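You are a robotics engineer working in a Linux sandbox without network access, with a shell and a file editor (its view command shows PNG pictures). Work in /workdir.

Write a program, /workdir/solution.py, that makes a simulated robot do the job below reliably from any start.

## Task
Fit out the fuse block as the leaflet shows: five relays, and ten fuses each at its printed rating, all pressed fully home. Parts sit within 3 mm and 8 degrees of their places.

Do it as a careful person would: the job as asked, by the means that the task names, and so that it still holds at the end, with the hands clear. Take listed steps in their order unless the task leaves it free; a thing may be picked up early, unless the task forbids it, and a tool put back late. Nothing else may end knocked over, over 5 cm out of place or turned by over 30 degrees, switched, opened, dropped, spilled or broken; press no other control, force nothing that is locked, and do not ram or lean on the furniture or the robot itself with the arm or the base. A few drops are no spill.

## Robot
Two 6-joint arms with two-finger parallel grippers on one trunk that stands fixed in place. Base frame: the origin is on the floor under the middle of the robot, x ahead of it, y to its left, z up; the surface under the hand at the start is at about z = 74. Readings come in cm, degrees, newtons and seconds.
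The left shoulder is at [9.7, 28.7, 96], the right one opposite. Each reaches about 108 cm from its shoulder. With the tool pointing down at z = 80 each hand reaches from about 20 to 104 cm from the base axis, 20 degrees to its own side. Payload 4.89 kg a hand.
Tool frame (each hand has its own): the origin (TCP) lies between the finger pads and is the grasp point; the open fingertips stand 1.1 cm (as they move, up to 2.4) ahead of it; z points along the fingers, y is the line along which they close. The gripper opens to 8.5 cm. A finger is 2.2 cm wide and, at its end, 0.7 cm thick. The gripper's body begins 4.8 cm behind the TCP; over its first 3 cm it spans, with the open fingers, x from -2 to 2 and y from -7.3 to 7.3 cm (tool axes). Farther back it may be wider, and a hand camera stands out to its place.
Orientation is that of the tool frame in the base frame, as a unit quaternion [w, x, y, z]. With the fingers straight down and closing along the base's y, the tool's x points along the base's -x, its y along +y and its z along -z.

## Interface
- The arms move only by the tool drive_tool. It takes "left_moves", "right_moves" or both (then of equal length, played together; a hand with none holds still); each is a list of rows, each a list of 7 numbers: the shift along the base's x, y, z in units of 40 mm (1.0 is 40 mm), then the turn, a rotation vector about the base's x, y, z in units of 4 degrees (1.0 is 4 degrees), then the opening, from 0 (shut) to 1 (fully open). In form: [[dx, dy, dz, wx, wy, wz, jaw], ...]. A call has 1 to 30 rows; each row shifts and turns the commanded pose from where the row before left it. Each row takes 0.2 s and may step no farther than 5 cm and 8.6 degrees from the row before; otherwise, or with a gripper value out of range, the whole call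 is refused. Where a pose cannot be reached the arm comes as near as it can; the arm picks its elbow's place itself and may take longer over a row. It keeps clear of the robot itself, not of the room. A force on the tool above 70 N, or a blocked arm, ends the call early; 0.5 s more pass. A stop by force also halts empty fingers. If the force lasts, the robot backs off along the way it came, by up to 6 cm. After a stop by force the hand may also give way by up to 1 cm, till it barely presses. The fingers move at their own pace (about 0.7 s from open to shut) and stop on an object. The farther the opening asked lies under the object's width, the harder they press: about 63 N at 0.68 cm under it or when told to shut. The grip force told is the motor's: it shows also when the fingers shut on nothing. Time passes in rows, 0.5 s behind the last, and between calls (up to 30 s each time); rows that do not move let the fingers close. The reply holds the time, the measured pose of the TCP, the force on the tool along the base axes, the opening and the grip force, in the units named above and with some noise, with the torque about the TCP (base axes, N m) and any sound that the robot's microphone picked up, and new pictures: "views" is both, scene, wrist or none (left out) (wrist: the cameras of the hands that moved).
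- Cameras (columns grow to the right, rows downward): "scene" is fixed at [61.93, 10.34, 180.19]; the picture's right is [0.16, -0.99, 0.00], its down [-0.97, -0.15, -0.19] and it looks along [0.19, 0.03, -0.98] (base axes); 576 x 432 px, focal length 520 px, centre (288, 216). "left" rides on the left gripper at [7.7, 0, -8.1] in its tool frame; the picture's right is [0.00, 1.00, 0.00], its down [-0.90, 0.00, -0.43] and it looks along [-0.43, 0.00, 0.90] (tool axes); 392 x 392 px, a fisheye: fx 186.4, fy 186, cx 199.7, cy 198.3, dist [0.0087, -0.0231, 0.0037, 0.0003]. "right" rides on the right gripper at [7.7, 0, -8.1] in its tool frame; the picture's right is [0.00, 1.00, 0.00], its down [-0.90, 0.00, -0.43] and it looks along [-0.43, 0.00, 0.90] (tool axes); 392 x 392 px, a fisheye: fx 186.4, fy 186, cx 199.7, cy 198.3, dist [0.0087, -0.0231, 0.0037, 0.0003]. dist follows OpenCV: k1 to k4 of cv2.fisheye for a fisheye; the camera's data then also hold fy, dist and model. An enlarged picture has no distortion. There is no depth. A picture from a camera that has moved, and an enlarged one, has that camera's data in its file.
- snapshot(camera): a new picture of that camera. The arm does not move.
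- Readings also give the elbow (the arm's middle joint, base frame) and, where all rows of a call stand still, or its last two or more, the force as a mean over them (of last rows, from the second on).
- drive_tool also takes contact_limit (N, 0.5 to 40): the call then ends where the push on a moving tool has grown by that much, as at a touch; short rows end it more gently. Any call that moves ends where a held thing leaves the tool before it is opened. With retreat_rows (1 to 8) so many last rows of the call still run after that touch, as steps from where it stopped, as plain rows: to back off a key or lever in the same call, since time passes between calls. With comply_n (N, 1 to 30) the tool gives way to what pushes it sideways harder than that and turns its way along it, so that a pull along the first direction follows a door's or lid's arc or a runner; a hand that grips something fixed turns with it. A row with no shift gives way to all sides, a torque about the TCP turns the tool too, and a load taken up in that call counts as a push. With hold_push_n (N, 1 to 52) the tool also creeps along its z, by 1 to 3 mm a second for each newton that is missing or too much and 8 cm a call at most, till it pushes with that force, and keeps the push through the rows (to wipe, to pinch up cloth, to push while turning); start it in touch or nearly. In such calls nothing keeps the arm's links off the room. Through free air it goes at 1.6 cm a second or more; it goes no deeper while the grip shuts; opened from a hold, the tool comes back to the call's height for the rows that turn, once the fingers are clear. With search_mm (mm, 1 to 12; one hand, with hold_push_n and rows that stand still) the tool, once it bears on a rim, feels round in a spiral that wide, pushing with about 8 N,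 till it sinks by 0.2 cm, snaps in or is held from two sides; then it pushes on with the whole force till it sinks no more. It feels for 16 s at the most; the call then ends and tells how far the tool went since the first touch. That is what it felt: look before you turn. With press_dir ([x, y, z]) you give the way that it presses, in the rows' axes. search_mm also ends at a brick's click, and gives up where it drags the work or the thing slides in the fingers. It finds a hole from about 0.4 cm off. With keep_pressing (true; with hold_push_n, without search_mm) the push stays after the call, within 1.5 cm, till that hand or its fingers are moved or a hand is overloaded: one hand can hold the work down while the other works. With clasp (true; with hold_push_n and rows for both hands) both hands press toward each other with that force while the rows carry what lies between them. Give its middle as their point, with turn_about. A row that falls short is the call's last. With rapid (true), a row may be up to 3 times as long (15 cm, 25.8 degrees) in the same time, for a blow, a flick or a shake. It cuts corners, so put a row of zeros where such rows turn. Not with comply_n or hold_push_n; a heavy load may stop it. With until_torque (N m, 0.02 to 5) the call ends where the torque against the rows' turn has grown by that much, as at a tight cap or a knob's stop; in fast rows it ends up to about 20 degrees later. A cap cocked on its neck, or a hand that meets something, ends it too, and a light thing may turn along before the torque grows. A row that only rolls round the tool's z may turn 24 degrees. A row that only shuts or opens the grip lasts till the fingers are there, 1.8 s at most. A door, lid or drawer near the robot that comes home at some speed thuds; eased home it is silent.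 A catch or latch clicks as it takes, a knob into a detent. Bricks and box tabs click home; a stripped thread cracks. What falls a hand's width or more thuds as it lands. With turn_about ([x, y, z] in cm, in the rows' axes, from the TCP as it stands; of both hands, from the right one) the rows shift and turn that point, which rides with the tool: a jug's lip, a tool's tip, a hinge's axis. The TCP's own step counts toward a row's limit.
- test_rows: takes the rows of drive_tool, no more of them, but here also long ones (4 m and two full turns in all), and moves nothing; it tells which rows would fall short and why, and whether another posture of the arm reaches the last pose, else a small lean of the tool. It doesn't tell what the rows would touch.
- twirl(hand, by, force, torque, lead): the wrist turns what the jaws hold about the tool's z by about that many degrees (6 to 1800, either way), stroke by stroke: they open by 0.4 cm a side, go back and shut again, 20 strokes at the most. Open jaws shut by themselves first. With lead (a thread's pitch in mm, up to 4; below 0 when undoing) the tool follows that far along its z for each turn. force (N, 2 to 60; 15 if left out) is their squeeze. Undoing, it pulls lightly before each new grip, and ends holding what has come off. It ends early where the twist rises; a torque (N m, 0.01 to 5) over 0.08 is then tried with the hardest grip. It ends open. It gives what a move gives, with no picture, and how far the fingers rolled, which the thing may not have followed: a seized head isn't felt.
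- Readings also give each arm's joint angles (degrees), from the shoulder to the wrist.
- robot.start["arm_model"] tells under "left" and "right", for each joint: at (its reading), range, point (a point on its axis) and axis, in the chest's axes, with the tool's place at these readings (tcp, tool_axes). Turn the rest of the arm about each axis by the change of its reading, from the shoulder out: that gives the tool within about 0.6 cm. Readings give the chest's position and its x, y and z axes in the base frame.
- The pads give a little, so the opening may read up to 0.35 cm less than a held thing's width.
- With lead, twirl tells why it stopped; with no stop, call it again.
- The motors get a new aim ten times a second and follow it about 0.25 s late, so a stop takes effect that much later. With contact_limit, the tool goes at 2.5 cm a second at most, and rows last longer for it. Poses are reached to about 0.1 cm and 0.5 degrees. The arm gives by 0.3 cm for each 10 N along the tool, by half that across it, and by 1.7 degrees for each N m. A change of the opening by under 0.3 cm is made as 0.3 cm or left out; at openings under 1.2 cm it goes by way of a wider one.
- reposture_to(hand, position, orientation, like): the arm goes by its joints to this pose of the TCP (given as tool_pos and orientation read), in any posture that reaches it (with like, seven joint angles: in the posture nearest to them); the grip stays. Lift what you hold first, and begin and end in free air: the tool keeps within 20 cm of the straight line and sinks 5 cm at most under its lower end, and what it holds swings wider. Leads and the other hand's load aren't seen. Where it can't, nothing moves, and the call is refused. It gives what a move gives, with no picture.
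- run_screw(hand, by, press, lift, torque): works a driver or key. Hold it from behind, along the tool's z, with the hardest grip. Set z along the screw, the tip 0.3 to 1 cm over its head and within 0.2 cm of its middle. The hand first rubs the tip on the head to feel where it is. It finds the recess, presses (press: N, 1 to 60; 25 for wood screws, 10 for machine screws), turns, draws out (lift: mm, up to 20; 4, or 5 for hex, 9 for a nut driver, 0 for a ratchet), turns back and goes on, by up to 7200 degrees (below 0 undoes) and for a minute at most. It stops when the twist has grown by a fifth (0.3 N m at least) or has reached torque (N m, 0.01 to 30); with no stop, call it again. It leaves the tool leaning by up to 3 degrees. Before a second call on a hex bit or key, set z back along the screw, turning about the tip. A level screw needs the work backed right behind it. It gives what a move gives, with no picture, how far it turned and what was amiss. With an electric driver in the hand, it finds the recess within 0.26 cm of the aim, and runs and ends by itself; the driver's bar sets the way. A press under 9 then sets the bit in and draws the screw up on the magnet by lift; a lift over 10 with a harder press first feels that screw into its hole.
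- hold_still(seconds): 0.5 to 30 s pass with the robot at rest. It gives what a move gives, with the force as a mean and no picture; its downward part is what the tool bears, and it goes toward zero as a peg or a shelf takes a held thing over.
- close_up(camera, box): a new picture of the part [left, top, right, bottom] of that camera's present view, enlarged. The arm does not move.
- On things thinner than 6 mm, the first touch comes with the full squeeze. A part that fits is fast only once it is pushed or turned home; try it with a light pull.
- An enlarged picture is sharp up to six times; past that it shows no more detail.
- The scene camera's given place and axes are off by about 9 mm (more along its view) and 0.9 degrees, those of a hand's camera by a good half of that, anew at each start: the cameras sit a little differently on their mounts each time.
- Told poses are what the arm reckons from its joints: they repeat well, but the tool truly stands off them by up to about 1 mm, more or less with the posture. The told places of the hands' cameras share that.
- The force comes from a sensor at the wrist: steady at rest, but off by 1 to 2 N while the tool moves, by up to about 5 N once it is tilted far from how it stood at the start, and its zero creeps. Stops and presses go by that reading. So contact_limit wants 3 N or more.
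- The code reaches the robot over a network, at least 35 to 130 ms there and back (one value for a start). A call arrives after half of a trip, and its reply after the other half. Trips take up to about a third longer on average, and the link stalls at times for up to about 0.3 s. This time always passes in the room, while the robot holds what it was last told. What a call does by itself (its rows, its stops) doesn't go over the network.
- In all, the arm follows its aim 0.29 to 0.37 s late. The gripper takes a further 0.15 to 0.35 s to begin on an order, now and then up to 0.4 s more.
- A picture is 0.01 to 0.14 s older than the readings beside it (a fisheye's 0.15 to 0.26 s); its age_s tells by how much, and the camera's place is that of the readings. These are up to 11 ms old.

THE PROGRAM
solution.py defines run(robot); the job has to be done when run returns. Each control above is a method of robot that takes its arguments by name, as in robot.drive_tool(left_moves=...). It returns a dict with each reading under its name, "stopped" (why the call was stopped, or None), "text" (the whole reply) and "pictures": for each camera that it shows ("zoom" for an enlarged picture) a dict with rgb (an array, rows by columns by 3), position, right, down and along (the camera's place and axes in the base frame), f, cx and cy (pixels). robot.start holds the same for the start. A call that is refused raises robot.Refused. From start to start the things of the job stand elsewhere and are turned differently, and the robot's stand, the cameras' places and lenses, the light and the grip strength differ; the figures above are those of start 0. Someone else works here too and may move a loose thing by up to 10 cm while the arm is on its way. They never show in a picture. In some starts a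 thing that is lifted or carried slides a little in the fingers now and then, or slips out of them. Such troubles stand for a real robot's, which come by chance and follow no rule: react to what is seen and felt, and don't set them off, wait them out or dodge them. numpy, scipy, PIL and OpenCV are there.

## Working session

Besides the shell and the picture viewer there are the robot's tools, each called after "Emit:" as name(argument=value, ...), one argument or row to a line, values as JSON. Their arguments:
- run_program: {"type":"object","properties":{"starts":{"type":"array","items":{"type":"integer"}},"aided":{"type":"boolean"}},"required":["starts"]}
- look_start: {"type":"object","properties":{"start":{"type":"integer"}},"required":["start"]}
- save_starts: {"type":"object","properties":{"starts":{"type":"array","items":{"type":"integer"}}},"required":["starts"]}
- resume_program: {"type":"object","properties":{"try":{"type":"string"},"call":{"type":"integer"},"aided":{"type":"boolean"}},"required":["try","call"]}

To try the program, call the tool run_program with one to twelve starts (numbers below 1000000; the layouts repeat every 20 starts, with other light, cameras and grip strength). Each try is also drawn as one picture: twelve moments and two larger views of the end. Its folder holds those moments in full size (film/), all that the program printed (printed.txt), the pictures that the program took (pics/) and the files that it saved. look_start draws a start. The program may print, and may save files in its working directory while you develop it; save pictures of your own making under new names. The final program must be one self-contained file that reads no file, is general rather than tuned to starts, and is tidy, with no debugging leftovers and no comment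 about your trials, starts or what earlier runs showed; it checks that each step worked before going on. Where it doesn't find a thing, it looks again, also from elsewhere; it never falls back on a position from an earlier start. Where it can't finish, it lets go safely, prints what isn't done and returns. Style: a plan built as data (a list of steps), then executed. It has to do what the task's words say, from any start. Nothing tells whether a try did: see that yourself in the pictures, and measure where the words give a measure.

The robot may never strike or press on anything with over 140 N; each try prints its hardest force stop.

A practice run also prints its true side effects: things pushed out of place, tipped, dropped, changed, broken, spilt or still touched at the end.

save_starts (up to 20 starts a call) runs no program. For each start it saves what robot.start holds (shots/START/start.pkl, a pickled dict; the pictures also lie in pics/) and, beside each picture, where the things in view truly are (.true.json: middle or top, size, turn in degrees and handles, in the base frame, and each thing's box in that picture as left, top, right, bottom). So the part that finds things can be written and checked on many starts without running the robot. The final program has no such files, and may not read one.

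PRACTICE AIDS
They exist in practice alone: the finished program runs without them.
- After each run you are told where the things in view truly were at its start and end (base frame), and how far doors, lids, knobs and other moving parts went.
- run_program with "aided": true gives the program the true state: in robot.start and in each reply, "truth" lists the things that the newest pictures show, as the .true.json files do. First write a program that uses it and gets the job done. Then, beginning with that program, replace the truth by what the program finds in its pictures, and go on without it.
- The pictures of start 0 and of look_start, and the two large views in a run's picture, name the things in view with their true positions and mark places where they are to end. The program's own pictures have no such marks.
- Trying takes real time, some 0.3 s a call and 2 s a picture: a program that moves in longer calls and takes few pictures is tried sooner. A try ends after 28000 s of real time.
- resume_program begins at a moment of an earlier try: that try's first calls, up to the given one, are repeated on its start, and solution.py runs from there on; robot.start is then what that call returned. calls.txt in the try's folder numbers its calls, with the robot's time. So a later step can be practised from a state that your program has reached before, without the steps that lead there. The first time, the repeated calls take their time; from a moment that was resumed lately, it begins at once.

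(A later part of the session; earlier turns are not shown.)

```bash
cd /workdir/src; cat vision.py hand.py
```

```text
from shapes import *  # build: drop

# ---------------------------------------------------------------- pictures


def camera_pose(picture):
    axes = np.c_[picture["right"], picture["down"], picture["along"]]
    return pose(Rotation.from_matrix(axes).as_matrix(), picture["position"])


def project(lens, local):
    """Array indices (column, row) of points given in a camera's frame."""
    xy, z = local[..., :2], local[..., 2:]
    if lens.get("model") == "fisheye":
        r = np.linalg.norm(xy, axis=-1, keepdims=True) + 1e-9
        angle = np.minimum(np.arctan2(r, z), 1.6)
        xy = xy / r * angle * (1 + sum(k * angle ** (2 * i + 2) for i, k in enumerate(lens["dist"])))
    else:
        xy = xy / np.maximum(z, 0.1)
    return xy * (lens["f"], lens.get("fy", lens["f"])) + (lens["cx"] - 0.5, lens["cy"] - 0.5)


class View:
    """A picture, its camera's pose, and the boxes of the hand that carries the camera."""

    def __init__(self, picture, T, hand_boxes=(), inside=None):
        self.lens = picture
        self.rgb = np.asarray(picture["rgb"], np.float32)
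        self.smooth = cv2.GaussianBlur(self.rgb, (0, 0), 0.7)
        self.T, self.eye = T, T[:3, 3]
        self.hand_boxes = list(hand_boxes)
        self.inside = np.ones(self.rgb.shape[:2], np.uint8) if inside is None else inside

    def pixel(self, points):
        return project(self.lens, apply(inv(self.T), points))

    def sample(self, pixels, image=None):
        grid = pixels.reshape(len(pixels), -1, 2).astype(np.float32)
        out = cv2.remap(self.smooth if image is None else image, grid[..., 0], grid[..., 1], cv2.INTER_LINEAR)
        return out.reshape(pixels.shape[:-1] + out.shape[2:])

    def scale(self, point):
        """Pixels per cm across the line of sight at a point."""
        side = unit(np.cross(point - self.eye, self.T[:3, 1]))
        return np.linalg.norm(np.subtract(*self.pixel([point, point + 0.1 * side]))) * 10

    def square_on(self, frame, half, step):
        """The picture as a camera in the same place would take it that faced the xy plane of a frame."""
        nx, ny = (int(h / step) for h in np.broadcast_to(half, 2))
        x, y = np.meshgrid(np.arange(-nx, nx + 1) * step, np.arange(ny, -ny - 1, -1) * step)
        pixels = self.pixel(apply(frame, np.stack([x, y, 0 * x], -1)))
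        blur = 0.45 * step * self.scale(frame[:3, 3])
        source = cv2.GaussianBlur(self.rgb, (0, 0), blur) if blur > 0.5 else self.rgb
        inside = self.sample(pixels, self.inside * np.float32(1)) > 0.99
        eye = apply(inv(frame), self.eye)
        lens = dict(rgb=self.sample(pixels, source), f=eye[2] / step, cx=nx + 0.5 + eye[0] / step, cy=ny + 0.5 - eye[1] / step)
        return View(lens, pose(frame[:3, :3] * (1, -1, -1), self.eye), self.hand_boxes, inside.astype(np.uint8))

    def on_plane(self, pixels, point, normal=EZ):
        """Where the rays of a plain picture's pixels meet a plane."""
        xy = (np.asarray(pixels, float) + 0.5 - (self.lens["cx"], self.lens["cy"])) / self.lens["f"]
        rays = np.concatenate([xy, np.ones_like(xy[..., :1])], -1) @ self.T[:3, :3].T
        return self.eye + rays * (((point - self.eye) @ normal) / (rays @ normal))[..., None]

    def cover(self, solids, grow=0):
        """Mask of a plain picture's pixels that the solids (each a set of corners) cover."""
        mask = np.zeros(self.inside.shape, np.uint8)
        for corners in solids:
            local = apply(inv(self.T), corners)
            near, far = local[local[:, 2] < 0.5], local[local[:, 2] >= 0.5]
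            if len(far):
                cuts = [a + (b - a) * (0.5 - a[2]) / (b[2] - a[2]) for a in near for b in far]
                hull = cv2.convexHull(project(self.lens, np.array([*far, *cuts])).astype(np.float32))
                cv2.fillConvexPoly(mask, np.round(hull * 4).astype(np.int32), 1, shift=2)
        if grow:
            mask = cv2.dilate(mask, cv2.getStructuringElement(cv2.MORPH_ELLIPSE, (2 * grow + 1, 2 * grow + 1)))
        return mask > 0

    def free(self, boxes=(), grow=2):
        """Mask of the pixels that show neither the hand nor any of the boxes."""
        return (self.inside > 0) & ~self.cover([box.corners() for box in self.hand_boxes + list(boxes)], grow)


# ---------------------------------------------------------------- fitting a shape to a picture's edges


def edge_pixels(view, T, edges):
    """The pixels of edge rows, and the unit normals there (toward the brighter side, where that is known)."""
    at = view.pixel(apply(T, edges[:, :3]))
    along = view.pixel(apply(T, edges[:, :3] + 0.01 * edges[:, 3:6])) - at
    along /= np.linalg.norm(along, axis=1, keepdims=True) + 1e-12
    return at, along[:, ::-1] * (-1, 1)


def nearest_edges(view, at, normals, signed, reach):
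    """How far along each normal the likeliest edge lies, and how much it is to be trusted."""
    offsets = np.arange(-reach - 1, reach + 1.01, 0.5)
    line = at[:, None] + offsets[:, None] * normals[:, None]
    along = normals[:, None, ::-1] * (1, -1)
    profile = sum(view.sample(line + k * along) for k in (-1.2, 0, 1.2)) / 3
    rise = profile[:, 2:] - profile[:, :-2]
    slope = np.where(signed[:, None], rise.mean(2), np.sqrt((rise ** 2).mean(2)))
    before, here, after = slope[:, :-2], slope[:, 1:-1], slope[:, 2:]
    offsets = offsets[2:-2]
    merit = (here >= after) * (here > before) * (here > 1.2) * np.sqrt(np.abs(here)) * np.exp(-(offsets / reach) ** 2)
    i, k = np.arange(len(at)), merit.argmax(1)
    bend = np.minimum(before[i, k] - 2 * here[i, k] + after[i, k], -1e-6)
    found = merit[i, k] > 0
    offset = np.where(found, offsets[k] + 0.25 * (before[i, k] - after[i, k]) / bend, 0.0)
    return offset, found * np.minimum(1.0, here[i, k] / 5)


def fit_pose(view, shape, T, spread, blinds=(), reach=0.15, frame=None):
    """Moves a shape's pose till its edges lie on the picture's.

    spread gives the expected error along (cm) and about (degrees) the axes of a frame; reach is how far
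    off (cm) the edges may be at first. Returns the pose and the share of the edges that agree with it.
    """
    frame = pose(p=apply(T, shape.middle)) if frame is None else frame
    spread = np.r_[spread[:3], np.radians(spread[3:])]
    prior, local = np.diag(spread ** -2.0), inv(frame) @ T
    scale = view.scale(frame[:3, 3])
    finest = max(1.5, 0.035 * scale)
    widest = max(finest, reach * scale)
    size = np.array(view.inside.shape[::-1])

    def placed(x):
        return frame @ twist(x) @ local

    def visible(x):
        edges = shape.seen_edges(placed(x), view.eye, view.hand_boxes + list(blinds))
        at = view.pixel(apply(placed(x), edges[:, :3]))
        return edges[((at > widest + 2) & (at < size - widest - 3)).all(1)]

    def descend(x, edges, widths):
        for wide in widths:
            at, normals = edge_pixels(view, placed(x), edges)
            offset, trust = nearest_edges(view, at, normals, edges[:, 12] != 0, wide)
            J = np.stack([((view.pixel(apply(placed(x + 1e-5 * e), edges[:, :3])) - at) * normals).sum(1) / 1e-5
                          for e in np.eye(6)], 1)
            step = np.zeros(6)
            for _ in range(6):
                miss = offset - J @ step
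                weight = trust / (1 + (3 * miss / wide) ** 2) ** 2 / (0.7 * wide) ** 2
                step = np.linalg.solve(J.T @ (weight[:, None] * J) + prior, J.T @ (weight * offset) - prior @ x)
            x = x + step
        return float(np.mean(trust * (np.abs(miss) < 0.6 * finest))), x

    edges = visible(np.zeros(6))
    if len(edges) < 15:
        return T, 0.0
    starts = [np.zeros(6)] + [s * reach * np.eye(6)[k] for k in range(3) if spread[k] >= reach for s in (0.7, -0.7)]
    tries = [descend(x, edges, np.geomspace(widest, finest, 6)) for x in starts]
    _, x = max(tries, key=lambda result: result[0] - 0.004 * result[1] @ prior @ result[1])
    edges = visible(x)
    if len(edges) < 15:
        return T, 0.0
    score, x = descend(x, edges, (1.5 * finest, finest, finest))
    return placed(x), score


def edge_field(flat):
    """Per pixel the doubled angle of the edge there, as a vector that is near 1 long on a clear edge."""
    image = np.log(flat.smooth + 25)
    gx, gy = cv2.Sobel(image, cv2.CV_32F, 1, 0) / 8, cv2.Sobel(image, cv2.CV_32F, 0, 1) / 8
    xx, yy, xy = (gx * gx).mean(2), (gy * gy).mean(2), (gx * gy).mean(2)
    return np.stack([xx - yy, 2 * xy], -1) / (xx + yy + 0.04 ** 2)[..., None]


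def search(flat, shape, poses, radius, body=None, pins=None, blinds=()):
    """Slides a shape over a square-on picture, from each of the poses, and ranks the best place of each.

    body and pins are maps (-1 to 1) of how much each pixel looks like these. Returns (score, pose) pairs.
    """
    free = flat.free(blinds) & (cv2.erode(flat.inside, np.ones((5, 5), np.uint8)) > 0)
    blank = np.zeros(free.shape, np.float32)
    maps = np.dstack([edge_field(flat), blank if body is None else body, blank if pins is None else pins])
    maps = (maps * free[..., None]).astype(np.float32)
    normal, results = flat.T[:3, 2], []
    for T in poses:
        middle = apply(T, shape.middle)
        slide = max(1, int(radius * flat.scale(middle)))
        edges = shape.seen_edges(T, flat.eye)
        at, normals = edge_pixels(flat, T, edges)
        at = np.round(at).astype(int)
        shown = ((at >= 0) & (at < free.shape[::-1])).all(1)
        if shown.sum() < 15:
            continue
        at, normals = at[shown], normals[shown]
        template = np.zeros(maps.shape, np.float32)
        doubled = np.c_[normals[:, 0] ** 2 - normals[:, 1] ** 2, 2 * normals[:, 0] * normals[:, 1]]
        np.add.at(template[..., :2], (at[:, 1], at[:, 0]), doubled / len(at))
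        solid = flat.cover([apply(T, c) for c in shape.body])
        metal = flat.cover([apply(T, c) for c in shape.pins]) & ~solid
        rim = (cv2.dilate(solid.astype(np.uint8), np.ones((7, 7), np.uint8)) > 0) & ~solid & ~metal
        template[..., 2] = 0.6 * solid / max(1, solid.sum()) - 0.4 * rim / max(1, rim.sum())
        template[..., 3] = 0.4 * metal / max(1, metal.sum(), 0.08 * solid.sum())
        x, y, w, h = cv2.boundingRect(template.any(2).astype(np.uint8))
        window = cv2.copyMakeBorder(maps, slide, slide, slide, slide, cv2.BORDER_CONSTANT)[y:y + h + 2 * slide, x:x + w + 2 * slide]
        _, score, _, best = cv2.minMaxLoc(cv2.matchTemplate(window, template[y:y + h, x:x + w], cv2.TM_CCORR))
        place = flat.on_plane(flat.pixel(middle) + np.subtract(best, slide), middle, normal)
        results.append((score, shifted(T, place - middle)))
    return sorted(results, key=lambda result: -result[0])


def learn_print(view, T, middle, half, count):
    """Edge rows for the clearest printed edges within a rectangle on the upward face of a shape at T."""
    face = T @ pose(p=middle)
    step = 1 / view.scale(face[:3, 3])
    flat = view.square_on(face, half, step)
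    grey = flat.smooth.mean(2)
    gx, gy = cv2.Sobel(grey, cv2.CV_32F, 1, 0) / 8, cv2.Sobel(grey, cv2.CV_32F, 0, 1) / 8
    slope = np.hypot(gx, gy) * cv2.erode(flat.free(grow=4).astype(np.uint8), np.ones((7, 7), np.uint8), borderValue=0)
    rows, columns = np.nonzero(slope > max(3.0, 0.45 * np.percentile(slope, 99.5)))
    if len(rows) < count:
        return np.zeros((0, 13))
    pick = np.linspace(0, len(rows) - 1, count).astype(int)
    rows, columns = rows[pick], columns[pick]
    at, normals = np.c_[columns, rows].astype(float), np.c_[gx[rows, columns], gy[rows, columns]] / slope[rows, columns, None]
    offset, trust = nearest_edges(flat, at, normals, np.ones(count, bool), 2.5)
    points = apply(inv(T), flat.on_plane(at + offset[:, None] * normals, face[:3, 3], face[:3, 2]))
    return marks(points, np.c_[normals[:, ::-1], np.zeros(count)])[trust > 0.5]


def traced(view, shape, T):
    """The shape with just the edges that a picture shows of it at T, each set where the picture has it, and its print."""
    edges = shape.seen_edges(T, view.eye, view.hand_boxes)
    at, normals = edge_pixels(view, T, edges)
    offset, trust = nearest_edges(view, at, normals, edges[:, 12] != 0, 3.0)
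    points = apply(T, edges[:, :3])
    depth = (points - view.eye) @ view.T[:3, 2]
    edges[:, :3] = apply(inv(T), points + (normals * (offset * depth / view.lens["f"])[:, None]) @ view.T[:3, :2].T)
    edges[:, 6:12] = np.r_[unit(apply(inv(T), view.eye)), 0, 0, 0]
    copied, top = copy.copy(shape), shape.corners.max(0)
    copied.planes, copied.edges = [], edges[trust > 0.5]
    if unit(apply(inv(T), view.eye) - top * EZ)[2] > 0.3:
        copied = copied.printed(learn_print(view, T, top * EZ, np.minimum(top[:2], 1.0), 80))
    return copied
from vision import *  # build: drop

# ---------------------------------------------------------------- the hands


class Trouble(Exception):
    """A step didn't work out; the caller looks again and tries anew."""


class Hand:
    """An arm with its gripper and camera.

    Rows add up from the commanded pose, so that pose is kept as aim. correction sets the camera's told place
    right, and footing the arm's told poses, so that both arms agree on where things are.
    """

    def __init__(self, robot, side):
        self.robot, self.side = robot, side
        self.arm = Kinematics(robot.start, side)
        self.footing = np.eye(4)
        self.read(robot.start)
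        self.aim, self.opening = self.measured, FULL_OPENING
        self.lens = robot.start["pictures"][side]
        self.told_mount = inv(self.measured) @ camera_pose(self.lens)
        self.correction = np.eye(4)
        self.wood = None
        self.part = self.held = self.outline = None

    def read(self, reply):
        w, x, y, z = reply[self.side + "_orientation"]
        self.measured = self.footing @ pose(Rotation.from_quat([x, y, z, w]).as_matrix(), reply[self.side + "_tool_pos"])
        self.joints = np.array(reply[self.side + "_joint angles"])[self.arm.used]
        self.force = np.array(reply[self.side + "_force"])
        self.width = reply[self.side + "_width"]
        self.stopped = reply.get("stopped")
        self.heard = str(reply.get("heard") or "")

    @property
    def mount(self):
        return self.told_mount @ self.correction

    @property
    def load(self):
        """The boxes of the part in the hand; held is its pose in the tool's frame."""
        return [] if self.part is None else self.part.shape.boxes(self.held)

    def boxes(self):
        return gripper_boxes(max(self.width, self.opening), self.width) + self.load

    def drive(self, poses, slack=1.5, **options):
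        """Leads the tool through the poses, one row each. Tells whether it got to within slack (cm) of the end."""
        heard = ""
        for first in range(0, len(poses), 30):
            rows = []
            for T in poses[first:first + 30]:
                turn = np.degrees(rotvec(T[:3, :3] @ self.aim[:3, :3].T))
                rows.append([*map(float, np.r_[T[:3, 3] - self.aim[:3, 3], turn] / 4), self.opening / FULL_OPENING])
                self.aim = T
            try:
                self.read(self.robot.drive_tool(**{self.side + "_moves": rows}, **options))
            except self.robot.Refused as refusal:
                self.aim = self.measured
                raise Trouble(f"a move was refused ({refusal})") from refusal
            self.heard = heard = heard + self.heard
            off, angle = gap(self.measured, self.aim)
            if self.stopped or off > slack or angle > 3 * slack:
                self.aim = self.measured
                return False
        return True

    def line(self, T, step=2.5, still=0, **options):
        return self.drive(between(self.aim, T, step) + [T] * still, **options)

    def settle(self, T):
        """In free air: brings the tool to rest at T, taking out what the aim has drifted by."""
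        for _ in range(3):
            off, angle = gap(self.measured, T)
            if off < 0.045 and angle < 0.35:
                self.aim = blend(self.aim, self.measured, 0.4)
                return
            self.aim = blend(self.aim, self.measured, 0.8)
            self.line(T, still=1)

    def rise(self, height):
        return self.line(shifted(self.aim, height * EZ), step=1.5, still=1)

    def grip(self, opening):
        self.opening = float(np.clip(opening, 0, FULL_OPENING))
        self.drive([self.aim])

    def view(self, picture, inside=None):
        boxes = [box.moved(self.measured) for box in blind_boxes(self.width)]
        return View(picture, self.footing @ camera_pose(picture) @ self.correction, boxes, inside)

    def overview(self):
        picture = self.robot.snapshot(camera=self.side)["pictures"][self.side]
        inside = np.zeros(picture["rgb"].shape[:2], np.uint8)
        cv2.circle(inside, (int(picture["cx"]), int(picture["cy"])), int(0.97 * picture["f"]), 1, -1)
        return self.view(picture, inside)

    def close_up(self, point, half):
        """An enlarged picture of what lies within half (cm) of a point."""
        local = apply(inv(self.measured @ self.mount), point)
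        size = self.lens["rgb"].shape[0]
        side = int(np.clip(2 * self.lens["f"] * np.arctan2(half, np.linalg.norm(local)), size / 6, size / 1.6))
        left, top = np.clip(project(self.lens, local) - side / 2, 0, size - side).astype(int).tolist()
        return self.view(self.robot.close_up(camera=self.side, box=[left, top, left + side, top + side])["pictures"]["zoom"])

    def load_view(self):
        """An enlarged picture of the part in the hand, in the tool's frame."""
        view = self.close_up(apply(self.measured @ self.held, self.part.shape.middle), 3.8)
        return View(view.lens, self.mount, blind_boxes(self.width))
```

```bash
cd /workdir/src; cat reach.py parts.py bench.py
```

```text
from hand import *  # build: drop

# ---------------------------------------------------------------- keeping clear

AMPLE = 1.5


def stacked(boxes):
    return (np.array([box.T for box in boxes]), np.array([box.half for box in boxes]), np.array([box.berth for box in boxes]))


def separation(A, a, B, b):
    """For pairs of boxes (poses and half sizes) the widest gap along any of their separating axes."""
    R = np.einsum("nki,nkj->nij", A[:, :3, :3], B[:, :3, :3])
    t = np.einsum("nki,nk->ni", A[:, :3, :3], B[:, :3, 3] - A[:, :3, 3])
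    sides = R.transpose(0, 2, 1)
    crossed = np.cross(np.eye(3)[None, :, None], sides[:, None]).reshape(-1, 9, 3)
    axes = np.concatenate([np.broadcast_to(np.eye(3), R.shape), sides, crossed], 1)
    length = np.linalg.norm(axes, axis=2)
    gaps = np.abs(axes @ t[..., None]) - np.abs(axes) @ a[..., None] - np.abs(axes @ R) @ b[..., None]
    return np.where(length > 0.02, gaps[..., 0] / np.maximum(length, 0.02), -np.inf).max(1)


class Clutter:
    """The bench top and the boxes that stand on it."""

    def __init__(self, bench, boxes):
        self.bench = bench
        self.T, self.half, self.berth = stacked(boxes)

    def distance(self, points):
        """From each point to each box, less the box's berth."""
        R = self.T[:, :3, :3]
        local = (points.reshape(-1, 3) @ R.transpose(1, 0, 2).reshape(3, -1)).reshape(-1, len(R), 3)
        out = np.abs(local - np.einsum("bi,bij->bj", self.T[:, :3, 3], R)) - self.half
        apart = np.linalg.norm(np.maximum(out, 0), axis=-1) + np.minimum(out.max(-1), 0) - self.berth
        return apart.reshape(*points.shape[:-1], len(R))

    def room(self, frames, boxes):
        """For each frame that carries the boxes: their room to the clutter (AMPLE at most), and to the bench."""
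        T, half, berth = stacked(boxes)
        T = frames[:, None] @ T
        low = (T[..., 2, 3] - (np.abs(T[..., 2, :3]) * half).sum(-1) - berth).min(1) - self.bench
        n, i, j = np.nonzero(self.distance(T[..., :3, 3]) - (np.linalg.norm(half, axis=1) + berth)[:, None] < AMPLE)
        room = np.full(len(frames), AMPLE)
        np.minimum.at(room, n, separation(T[n, i], half[i], self.T[j], self.half[j]) - berth[i] - self.berth[j])
        return room, low

    def arm_room(self, arm, tools, q):
        """The room (cm) that the forearm and the wrist keep to the clutter and the bench."""
        elbow, first, second, third = arm.joints(q).transpose(1, 0, 2)
        balls = [(first, 6.7), (second, 6.7), (third, 6.7), (0.8 * first + 0.2 * elbow, 6.0), (0.6 * first + 0.4 * elbow, 6.0)]
        balls += [(tools[:, :3, 3] + z * tools[:, :3, 2], radius) for z, radius in ((-11.5, 4.4), (-14.5, 4.6), (-18.0, 4.6))]
        middles, radii = np.stack([ball[0] for ball in balls], 1), np.array([ball[1] for ball in balls])
        room = np.minimum(self.distance(middles).min(2), middles[..., 2] - self.bench) - radii
        return room.min(1)

    def admits(self, arm, tools, boxes):
        """Joint angles for the tool poses, and the room and height of the hand; the room is -1 where the arm can't."""
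        tools = np.asarray(tools)
        q, spare = arm.ik(tools)
        room, low = np.full(len(tools), -1.0), np.full(len(tools), -1.0)
        fine = np.nonzero((spare > 3) & (q[:, 2] > 14) & (q[:, 2] < 146))[0]
        if len(fine):
            fine = fine[self.arm_room(arm, tools[fine], q[fine]) > 0.5]
        if len(fine):
            room[fine], low[fine] = self.room(tools[fine], boxes)
        return q, room, low


def joint_path(arm, q0, q1):
    """Tool poses from one posture to another, gently sped up and slowed down, without the first."""
    share = np.linspace(0, 1, 41)
    tools = arm.fk(q0 + share[:, None] * (q1 - q0))
    steps = np.array([gap(a, b) for a, b in zip(tools[1:], tools[:-1])])
    length = np.r_[0, np.cumsum(np.maximum(steps[:, 0] / 3.8, steps[:, 1] / 7.2) + 1e-6)]
    speeds = np.ones(int(length[-1]) + 2)
    speeds[[0, -1]] = 0.5
    return list(arm.fk(q0 + np.interp(np.cumsum(speeds) / speeds.sum() * length[-1], length, share)[:, None] * (q1 - q0)))


def way_up(arm, T, level):
    """Poses from T straight up to a level; high up they draw in toward the arm's base, where reach is short."""
    rise = level - T[2, 3]
    if rise < 0.2:
        return [T]
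    top = shifted(T, rise * EZ)
    if rise > 1.5 and arm.ik(top)[0][0, 2] < 25:
        clear = shifted(T, 1.5 * EZ)
        inward = unit((arm.base - T[:3, 3]) * (1, 1, 0))
        return [T, clear] + between(clear, shifted(top, 0.6 * (rise - 1.5) * inward), 2.5)
    return [T] + between(T, top, 2)


def route(arm, start, goal, clutter, boxes):
    """The lowest clear way between two tool poses: straight up, across by the joints, and straight down."""
    for height in (6, 8.5, 11, 13.5, 16, 19, 23, 29, 35):
        rise, descent = (way_up(arm, T, clutter.bench + height) for T in (start, goal))
        q = arm.ik([rise[-1], descent[-1]])[0]
        across = [rise[-1]] + joint_path(arm, *q)[:-1] + [descent[-1]]
        path = rise + across + descent[::-1]
        _, room, low = clutter.admits(arm, path, boxes)
        upright = np.array([any(np.allclose(T[:2, 3], end[:2, 3], atol=0.01) for end in (start, goal)) for T in path])
        upright[len(rise):len(rise) + len(across)] = False
        if np.all(np.where(upright, arm.ik(path)[1] > 0, (room > 0.9) & (low > 3.0))):
            return path[1:] if len(rise) > 1 else path[2:]
    return None
from reach import *  # build: drop

# ---------------------------------------------------------------- telling the parts apart

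# A hue is (log red/green, log blue/green), counted from the hue of the bench's wood so that a colour cast drops out.
# For each colour: its direction from the neutral hue, how far that may be off (degrees), and its least saturation.
NEUTRAL = (-0.2, 0.33)
COLOURS = {"blue": (125, 30, 0.22), "purple": (63, 20, 0.17), "red": (0, 20, 0.25), "brown": (-35, 13, 0.2),
           "orange": (-47, 17, 0.5), "yellow": (-81, 17, 0.45), "green": (-143, 30, 0.22)}

# Each kind's shape, the look of its body and of its pins.
KINDS = {"20 A fuse": (FUSE, "yellow", "neutral"), "30 A fuse": (FUSE, "green", "neutral"), "40 A fuse": (FUSE, "orange", "neutral"),
         "50 A fuse": (FUSE, "red", "neutral"), "60 A fuse": (FUSE, "blue", "neutral"), "70 A fuse": (FUSE, "brown", "neutral"),
         "100 A fuse": (FUSE, "purple", "neutral"), "black relay": (CUBE, "black", "brass"), "blue relay": (CUBE, "blue", "brass"),
         "grey relay": (CUBE, "grey", "brass"), "flasher": (CAN, "neutral", "brass")}

# A relay's label: its height, its ink (1 light, -1 dark), and for each line the text, half width, top and bottom.
# It reads upright from the robot when the relay's pins match the socket.
LABELS = {kind: (2.6, ink, (("12V", 0.72, 0.77, 0.16), (rating, 0.73, -0.13, -0.74)))
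          for kind, ink, rating in (("black relay", 1, "40A"), ("blue relay", 1, "30A"), ("grey relay", -1, "20A"))}
LABELS["flasher"] = (3.2, -1, (("12V", 0.34, 0.36, 0.07), ("FLASH", 0.65, -0.08, -0.37)))

LABEL_MERIT = 0.5
MAP_STEP = 0.07
LYING = rot(EX, 90)


def tones(view):
    """Per pixel the hue's two numbers and the log brightness."""
    log = np.log(view.smooth + 10)
    return np.dstack([log[..., 0] - log[..., 1], log[..., 2] - log[..., 1], log.max(2)])


def looks(view, wood):
    """For each look a map: 1 where the picture clearly has it, -1 where it clearly hasn't."""
    red, blue, light = (tones(view) - wood).transpose(2, 0, 1).astype(np.float32)
    saturation, angle = cv2.cartToPolar(red - NEUTRAL[0], blue - NEUTRAL[1], angleInDegrees=True)
    maps = {name: np.minimum((wide - np.abs((angle - direction + 180) % 360 - 180)) / 5, (saturation - least) / 0.06)
            for name, (direction, wide, least) in COLOURS.items()}
    maps["brown"] = np.minimum(maps["brown"], np.minimum(0.48 - saturation, 0.08 - light) / 0.06)
    maps["colour"] = np.max([maps[name] for name in COLOURS if name != "brown"], axis=0)
    maps["brass"] = cv2.dilate(maps["yellow"], np.ones((7, 7), np.uint8))
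    maps["wood"] = (0.16 - np.hypot(red, blue - 0.02)) / 0.06
    maps["neutral"] = (0.18 - saturation) / 0.06
    maps["black"] = np.minimum(np.maximum(maps["neutral"], (-1.2 - light) / 0.2), (-0.38 - light) / 0.12)
    maps["grey"] = np.minimum(maps["neutral"], (light + 0.5) / 0.12)
    return {name: np.clip(value, -1, 1) for name, value in maps.items()}


class Part:
    """A fuse or relay, and where it rests: "bench", "holder", "tray", "block", or "askew" on or against something."""

    def __init__(self, kind, T, rest):
        self.kind, self.shape, self.T, self.rest = kind, KINDS[kind][0], T, rest

    @property
    def middle(self):
        return apply(self.T, self.shape.middle)

    @property
    def upright(self):
        return self.T[2, 2] > 0.9

    def boxes(self):
        return self.shape.boxes(self.T)


def match(view, wood, kind, poses, radius, spread, fixtures, others):
    """The best of the poses for a kind of part, slid by up to radius and then fitted: (merit, pose)."""
    shape, body, pins = KINDS[kind]
    flat = view.square_on(pose(p=apply(poses[0], shape.middle)), radius + 3.6, MAP_STEP)
    maps = looks(flat, wood)
    untaken = ~flat.cover([box.corners() for box in others])
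    shown = flat.free() & untaken
    if ((maps[body] > 0) & shown).sum() * MAP_STEP ** 2 < 0.6:
        return 0.0, poses[0]
    off_fixtures = ~flat.cover([box.corners() for box in fixtures])
    telling = [maps[name] * untaken * (off_fixtures | (name not in ("neutral", "grey", "black")) | (maps[name] < 0)) for name in (body, pins)]
    results = [(0.0, poses[0])]
    for score, T in search(flat, shape, poses, radius, *telling)[:3 + len(poses) // 100]:
        T, agreement = fit_pose(view, shape, T, spread, fixtures + others)
        solid = flat.cover([apply(T, corners) for corners in shape.body])
        if (solid & shown).sum() > 0.4 * solid.sum() > 0:
            results.append((score + 1.5 * agreement + 0.5 * (maps[body][solid & shown] > 0).mean(), T))
    merit, T = max(results, key=lambda result: result[0])
    legible = merit > 1.2 and kind in LABELS and T[2, 2] > 0.9 and read_label(view, kind, T)[1]
    return merit + LABEL_MERIT * legible, T


def lettering(lines, half, step):
    size = 2 * int(half / step) + 1
    page = np.zeros((size, size), np.float32)
    for text, half_width, top, bottom in lines:
        glyphs = np.zeros((90, 320), np.uint8)
        cv2.putText(glyphs, text, (10, 70), cv2.FONT_HERSHEY_SIMPLEX, 2.0, 255, 7)
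        x, y, w, h = cv2.boundingRect(glyphs)
        left, right, up, down = (int(round(size / 2 + v / step)) for v in (-half_width, half_width, -top, -bottom))
        page[up:down, left:right] = cv2.resize(glyphs[y:y + h, x:x + w], (right - left, down - up), interpolation=cv2.INTER_AREA)
    return cv2.GaussianBlur(page, (0, 0), 1.5)


def read_label(view, kind, T):
    """Turns an upright relay's pose about its axis till the label fits. Returns the pose, and whether that is sure."""
    height, ink, lines = LABELS[kind]
    step, half = 0.02, max(line[1] for line in lines) + 0.15
    face = view.square_on(T @ pose(rot(EZ, -90), (0, 0, height)), half + 0.6, step).smooth.mean(2)
    face = ink * (cv2.GaussianBlur(face, (0, 0), 1.2) - cv2.GaussianBlur(face, (0, 0), 12))
    page = lettering(lines, half, step)
    page = page - cv2.GaussianBlur(page, (0, 0), 12)
    centre, inset = (len(face) - 1) / 2, int(0.4 / step)
    yaws = np.arange(0, 360, 1.0 if KINDS[kind][0] is CAN else 90)
    scores = []
    for yaw in yaws:
        upright = cv2.warpAffine(face, cv2.getRotationMatrix2D((centre, centre), -yaw, 1), face.shape)
        scores.append(cv2.matchTemplate(upright[inset:-inset, inset:-inset], page, cv2.TM_CCOEFF_NORMED).max())
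    best = int(np.argmax(scores))
    rival = max(score for score, yaw in zip(scores, yaws) if 40 < (yaw - yaws[best]) % 360 < 320)
    return T @ pose(rot(EZ, yaws[best])), scores[best] > max(0.5, rival + 0.12)
from parts import *  # build: drop

# ---------------------------------------------------------------- the bench and its fixtures

BENCH_GUESS = 74.0
PARKING = (40.0, 64.0, 107.0)
TRUNK = Box(np.eye(4), (-25, -50, 0), (14, 50, 103), 2.0)

# How the hand is turned (yaw, lean outward, lean sideways; degrees) for each calibration view, and the block's y looked at.
CALIBRATION_VIEWS = [((0, 0, 0), 7), ((0, 0, 0), -7), ((60, 15, 25), -3), ((105, 15, 0), 0),
                     ((0, 30, 0), 3), ((-60, 15, -25), 3), ((-105, 15, 0), 0)]


def level(T):
    """The pose without its tilt."""
    return pose(rot(EZ, np.degrees(np.arctan2(T[1, 0], T[0, 0]))), T[:3, 3])


def turned(T, yaws):
    return [T @ pose(rot(EZ, yaw)) for yaw in yaws]


def brightness(flat):
    """Log brightness against the picture's usual one, which is the bench's."""
    value = np.log(flat.smooth.max(2) + 10)
    return value - np.median(value[flat.inside > 0])


def darkness(flat):
    return np.clip((-brightness(flat) - 0.35) * 4, -1, 1)


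def hand_turn(outward, yaw, lean, sideways):
    return rot(np.cross(EZ, outward), -lean) @ rot(outward, sideways) @ rot(EZ, yaw) @ DOWN


class Bench:
    """Knows where the fixed things stand, and moves the hands among them."""

    def __init__(self, robot):
        self.robot = robot
        self.hands = {side: Hand(robot, side) for side in ("left", "right")}
        self.block = self.leaflet = None
        self.racks = {"holder": pose(p=(0, RACK_OFFSET, RACK_HEIGHT - BLOCK_HEIGHT)),
                      "tray": pose(p=(0, -RACK_OFFSET, RACK_HEIGHT - BLOCK_HEIGHT))}
        self.block_shape = BLOCK
        self.working = None
        self.parts = []

    # ---- the room

    @property
    def top(self):
        return BENCH_GUESS if self.block is None else self.block[2, 3] - BLOCK_HEIGHT

    def fixture(self, name):
        return self.block if name == "block" else self.block @ self.racks[name]

    def fixture_boxes(self):
        boxes = [Box(self.block, (6.0, -11.2, -BLOCK_HEIGHT), (12.2, -7.8, -0.6))]
        for name, height, half, flange, bolts in FIXTURE_SIZES:
            frame = self.fixture(name)
            boxes += [Box(frame, (-half[0], -half[1], -height), (half[0], half[1], 0)),
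                      Box(frame, (-flange[0], -flange[1], -height), (flange[0], flange[1], 0.32 - height))]
            boxes += [Box(frame, (x - 0.5, y - 0.5, -height), (x + 0.5, y + 0.5, 0.8 - height)) for x, y in bolts]
        return boxes

    def leaflet_boxes(self):
        if self.leaflet is None:
            return [Box(self.block, (11, -45, -BLOCK_HEIGHT), (50, 45, 24))]
        frame, (width, length) = self.block @ self.leaflet, LEAFLET_SIZE
        return [Box(frame @ pose(rot(EY, -LEAFLET_SLOPE)), (0, -width / 2, -18), (length, width / 2, 0), 0.8)]

    def clutter(self, hand, skip=()):
        """All that this hand has to keep off, but for the parts to skip."""
        other = self.hands["left" if hand.side == "right" else "right"]
        boxes = [TRUNK, Box(other.measured, (-9, -9, -32), (10, 9, 2), 2.0)]
        if self.block is not None:
            boxes += self.fixture_boxes() + self.leaflet_boxes() + [Box(self.block, (31, -90, -BLOCK_HEIGHT), (80, 90, 90))]
        return Clutter(self.top, boxes + [box for part in self.parts if part not in skip for box in part.boxes()])

    # ---- moving

    def parking(self, hand):
        return pose(DOWN, np.array(PARKING) * (1, 1 if hand.side == "left" else -1, 1))

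    def park(self, hand):
        if gap(hand.measured, self.parking(hand))[0] > 3:
            self.travel(hand, self.parking(hand))

    def take_turn(self, hand):
        """One hand works at a time; the other waits at the robot's side."""
        for other in self.hands.values():
            if other is not hand:
                self.park(other)
        self.working = hand

    def travel(self, hand, goal, skip=()):
        clutter, boxes = self.clutter(hand, skip), hand.boxes()
        path = route(hand.arm, hand.aim, goal, clutter, boxes)
        if path is None:
            halt = pose(DOWN, (50, self.parking(hand)[1, 3] / 2, PARKING[2]))
            legs = route(hand.arm, hand.aim, halt, clutter, boxes), route(hand.arm, halt, goal, clutter, boxes)
            if None in legs:
                raise Trouble("there is no clear way")
            path = legs[0] + legs[1]
        if not hand.drive(path + [goal]):
            raise Trouble(f"the {hand.side} hand was stopped on its way ({hand.stopped})")

    def viewpoints(self, hand, point, distance):
        """Tool poses from which the camera sees a point at a distance, and the lines of sight."""
        outward = unit((point - hand.arm.base) * (1, 1, 0))
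        turns = np.array([hand_turn(outward, *angles) for angles in
                          itertools.product(range(-180, 180, 15), (-15, 0, 15, 30, 45), (-25, 0, 25))])
        sights = np.array([rot(EY, -angle) @ EZ for angle in (16, 0, 28, -12)])
        tools = np.tile(np.eye(4), (len(sights), len(turns), 1, 1))
        tools[..., :3, :3] = turns
        tools[..., :3, 3] = point - np.einsum("tij,sj->sti", turns, distance * sights + hand.mount[:3, 3])
        return tools.reshape(-1, 4, 4), np.einsum("tij,sj->sti", turns, sights).reshape(-1, 3)

    def go_to_cheapest(self, hand, tools, cost):
        order = np.argsort(cost)
        for batch in np.array_split(order, 12):
            _, room, low = self.clutter(hand).admits(hand.arm, tools[batch], hand.boxes())
            for i in batch[(room > 1.3) & (low > 2)][:3]:
                if route(hand.arm, hand.aim, tools[i], self.clutter(hand), hand.boxes()) is not None:
                    self.travel(hand, tools[i])
                    return hand.drive([tools[i]] * 2)
        raise Trouble("there is no place to look from")

    def look_from(self, hand, point, distance, direction=-EZ, near=None):
        """Brings the camera to see a point from as near a direction as may be, in a posture near the given one."""
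        self.take_turn(hand)
        tools, sights = self.viewpoints(hand, point, distance)
        swing = np.abs(hand.arm.ik(tools)[0] - (hand.joints if near is None else near)).max(1)
        askew = np.degrees(np.arccos(np.clip(sights @ direction, -1, 1)))
        self.go_to_cheapest(hand, tools, askew + 0.1 * swing + 10 * (1 + tools[:, 2, 2]))

    # ---- finding the fixtures

    def find_block(self):
        """Looks for the long dark box: in the first pictures, then in new ones with the arms out of the way."""
        plane = pose(p=(75, 0, BENCH_GUESS + BLOCK_HEIGHT))

        def views():
            yield self.robot.start["pictures"]["scene"], None
            for hand in self.hands.values():
                yield None, hand
                self.park(hand)
            yield self.robot.snapshot(camera="scene")["pictures"]["scene"], None
            for hand in self.hands.values():
                self.look_from(hand, np.array([60, hand.arm.base[1] / 3, BENCH_GUESS]), 48)
                yield None, hand

        for picture, hand in views():
            view = hand.overview() if hand else View(picture, camera_pose(picture))
            flat = view.square_on(plane, (52, 60), 0.4)
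            score, block = search(flat, BLOCK_OUTLINE, turned(plane, range(-40, 41, 4)), 38, darkness(flat))[0]
            if score > 0.85:
                self.block = block
                return
        raise Trouble("the fuse block isn't to be seen")

    def learn_wood(self, hand, view):
        """Notes how the bare bench in front of the block looks to this hand's camera."""
        flat = view.square_on(self.block @ pose(p=(-10, 0, -BLOCK_HEIGHT)), (18, 40), 0.4)
        hand.wood = np.median(tones(flat)[flat.free(self.fixture_boxes(), 4)], axis=0)

    def locate_leaflet(self, hand, view):
        leaflet = self.block @ pose(p=(17, 0, -BLOCK_HEIGHT))
        flat = view.square_on(leaflet, (28, 52), 0.4)
        unlike_wood = -looks(flat, hand.wood)["wood"]
        for radius, yaws in ((15, range(-24, 25, 4)), (4, range(-6, 7, 2)), (1.5, (-1, 0, 1))):
            _, leaflet = search(flat, LEAFLET_FOOT, turned(leaflet, yaws), radius, 2 * unlike_wood, blinds=self.fixture_boxes())[0]
        leaflet, agreement = fit_pose(view, LEAFLET, leaflet, (1.0, 1.5, 0.1, 0.1, 2, 2), reach=0.8, frame=leaflet)
        return level(leaflet), agreement

    def overviews(self, hand):
        """Pictures from high above the block, each from another place."""
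        for across, lean in ((0, 0.15), (12, 0.3), (-12, 0.3), (0, 0.5)):
            self.look_from(hand, apply(self.block, (4, across, 0)), 38, unit((lean, 0, -1)))
            yield hand.overview()

    def place_block(self, side):
        for view in self.overviews(self.hands[side]):
            flat = view.square_on(self.block, (16, 24), 0.2)
            score, block = search(flat, BLOCK_OUTLINE, turned(self.block, range(-8, 9, 2)), 6, darkness(flat))[0]
            if score > 0.8:
                self.block = level(fit_pose(view, BLOCK_OUTLINE, block, (0.5, 0.5, 0.3, 0.3, 0.3, 1.5), reach=0.5)[0])
                return
        raise Trouble("the fuse block isn't where it first seemed to be")

    def find_leaflet(self, side):
        """Finds where the leaflet's board stands behind the block, since the hands have to keep off it."""
        hand = self.hands[side]
        for view in self.overviews(hand):
            self.learn_wood(hand, view)
            leaflet, agreement = self.locate_leaflet(hand, view)
            self.note("leaflet", view, agreement, leaflet)  # build: drop
            if agreement > 0.6:
                self.leaflet = inv(self.block) @ leaflet
                return
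        if self.leaflet is None:
            raise Trouble("the leaflet isn't to be seen")

    def calibrate(self, side):
        """Looks at the block from several sides, to learn how the camera truly sits on the hand."""
        hand, sightings = self.hands[side], []
        self.take_turn(hand)
        for angles, y in CALIBRATION_VIEWS * 2:
            point = apply(self.block, (0, y, 0))
            tools, _ = self.viewpoints(hand, point, 21)
            wanted = hand_turn(unit((point - hand.arm.base) * (1, 1, 0)), *angles)
            self.go_to_cheapest(hand, tools, 3 - np.einsum("nij,ij->n", tools[:, :3, :3], wanted) + np.linspace(0, 0.01, len(tools)))
            view = hand.close_up(point, 8.6)
            guesses = [T for rise in np.arange(-2.4, 2.5, 0.4) for T in turned(shifted(self.block, rise * EZ), (-1.5, 0, 1.5))]
            _, block = search(view.square_on(self.block, (9, 17), 0.08), self.block_shape, guesses, 2.4)[0]
            for reach in (0.25, 0.12):
                block, score = fit_pose(view, self.block_shape, block, (0.5, 0.5, 0.8, 1, 1, 1), reach=reach, frame=pose(p=point))
            self.note("calib", view, score, block)  # build: drop
            if score < 0.72:
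                continue
            if abs(y) == 7 and len(self.block_shape.edges) < len(BLOCK.edges) + 400:
                self.block_shape = self.block_shape.printed(learn_print(view, block, (0, y, BLOCK_PRINT_Z), (5.6, 6.6), 300))
            sightings.append((view.T @ inv(hand.correction), inv(view.T) @ block, y))
            if self.solve_mount(hand, sightings) < 0.12 and len(sightings) >= len(CALIBRATION_VIEWS):
                return
        if len(sightings) < 4:
            raise Trouble(f"the {side} camera doesn't make out the block's slots")

    def calibrate_both(self):
        self.calibrate("right")
        block, left = self.block, self.hands["left"]
        self.calibrate("left")
        left.footing, self.block = block @ inv(self.block), block
        left.aim, left.measured = left.footing @ left.aim, left.footing @ left.measured

    def solve_mount(self, hand, sightings):
        """The camera's offset and the block's pose that agree best with the sightings; returns the misfit (cm)."""
        def block(x):
            return shifted(self.block @ twist((0, 0, 0, 0, 0, x[9])), x[6:9])

        def misses(x):
            rows = []
            for told, seen, y in sightings:
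                probes = np.array([(-5, y - 6, 0), (5, y - 6, 0), (-5, y + 6, 0), (5, y + 6, 0)])
                rows.append((apply(inv(told @ twist(x[:6])) @ block(x), probes) - apply(seen, probes)) * (1, 1, 0.6))
            return np.ravel(rows)

        spread = np.array([0.5, 0.5, 0.5, 0.008, 0.008, 0.008, 2, 2, 1, 0.1])
        x = least_squares(lambda x: np.r_[misses(x) / 0.05, x / spread], np.zeros(10), loss="soft_l1", f_scale=2).x
        misfit = np.sqrt(np.mean(misses(x) ** 2))
        hand.correction, self.block = twist(x[:6]), block(x)
        self.note("mount", None, misfit, hand.correction, self.block)  # build: drop
        return misfit
```

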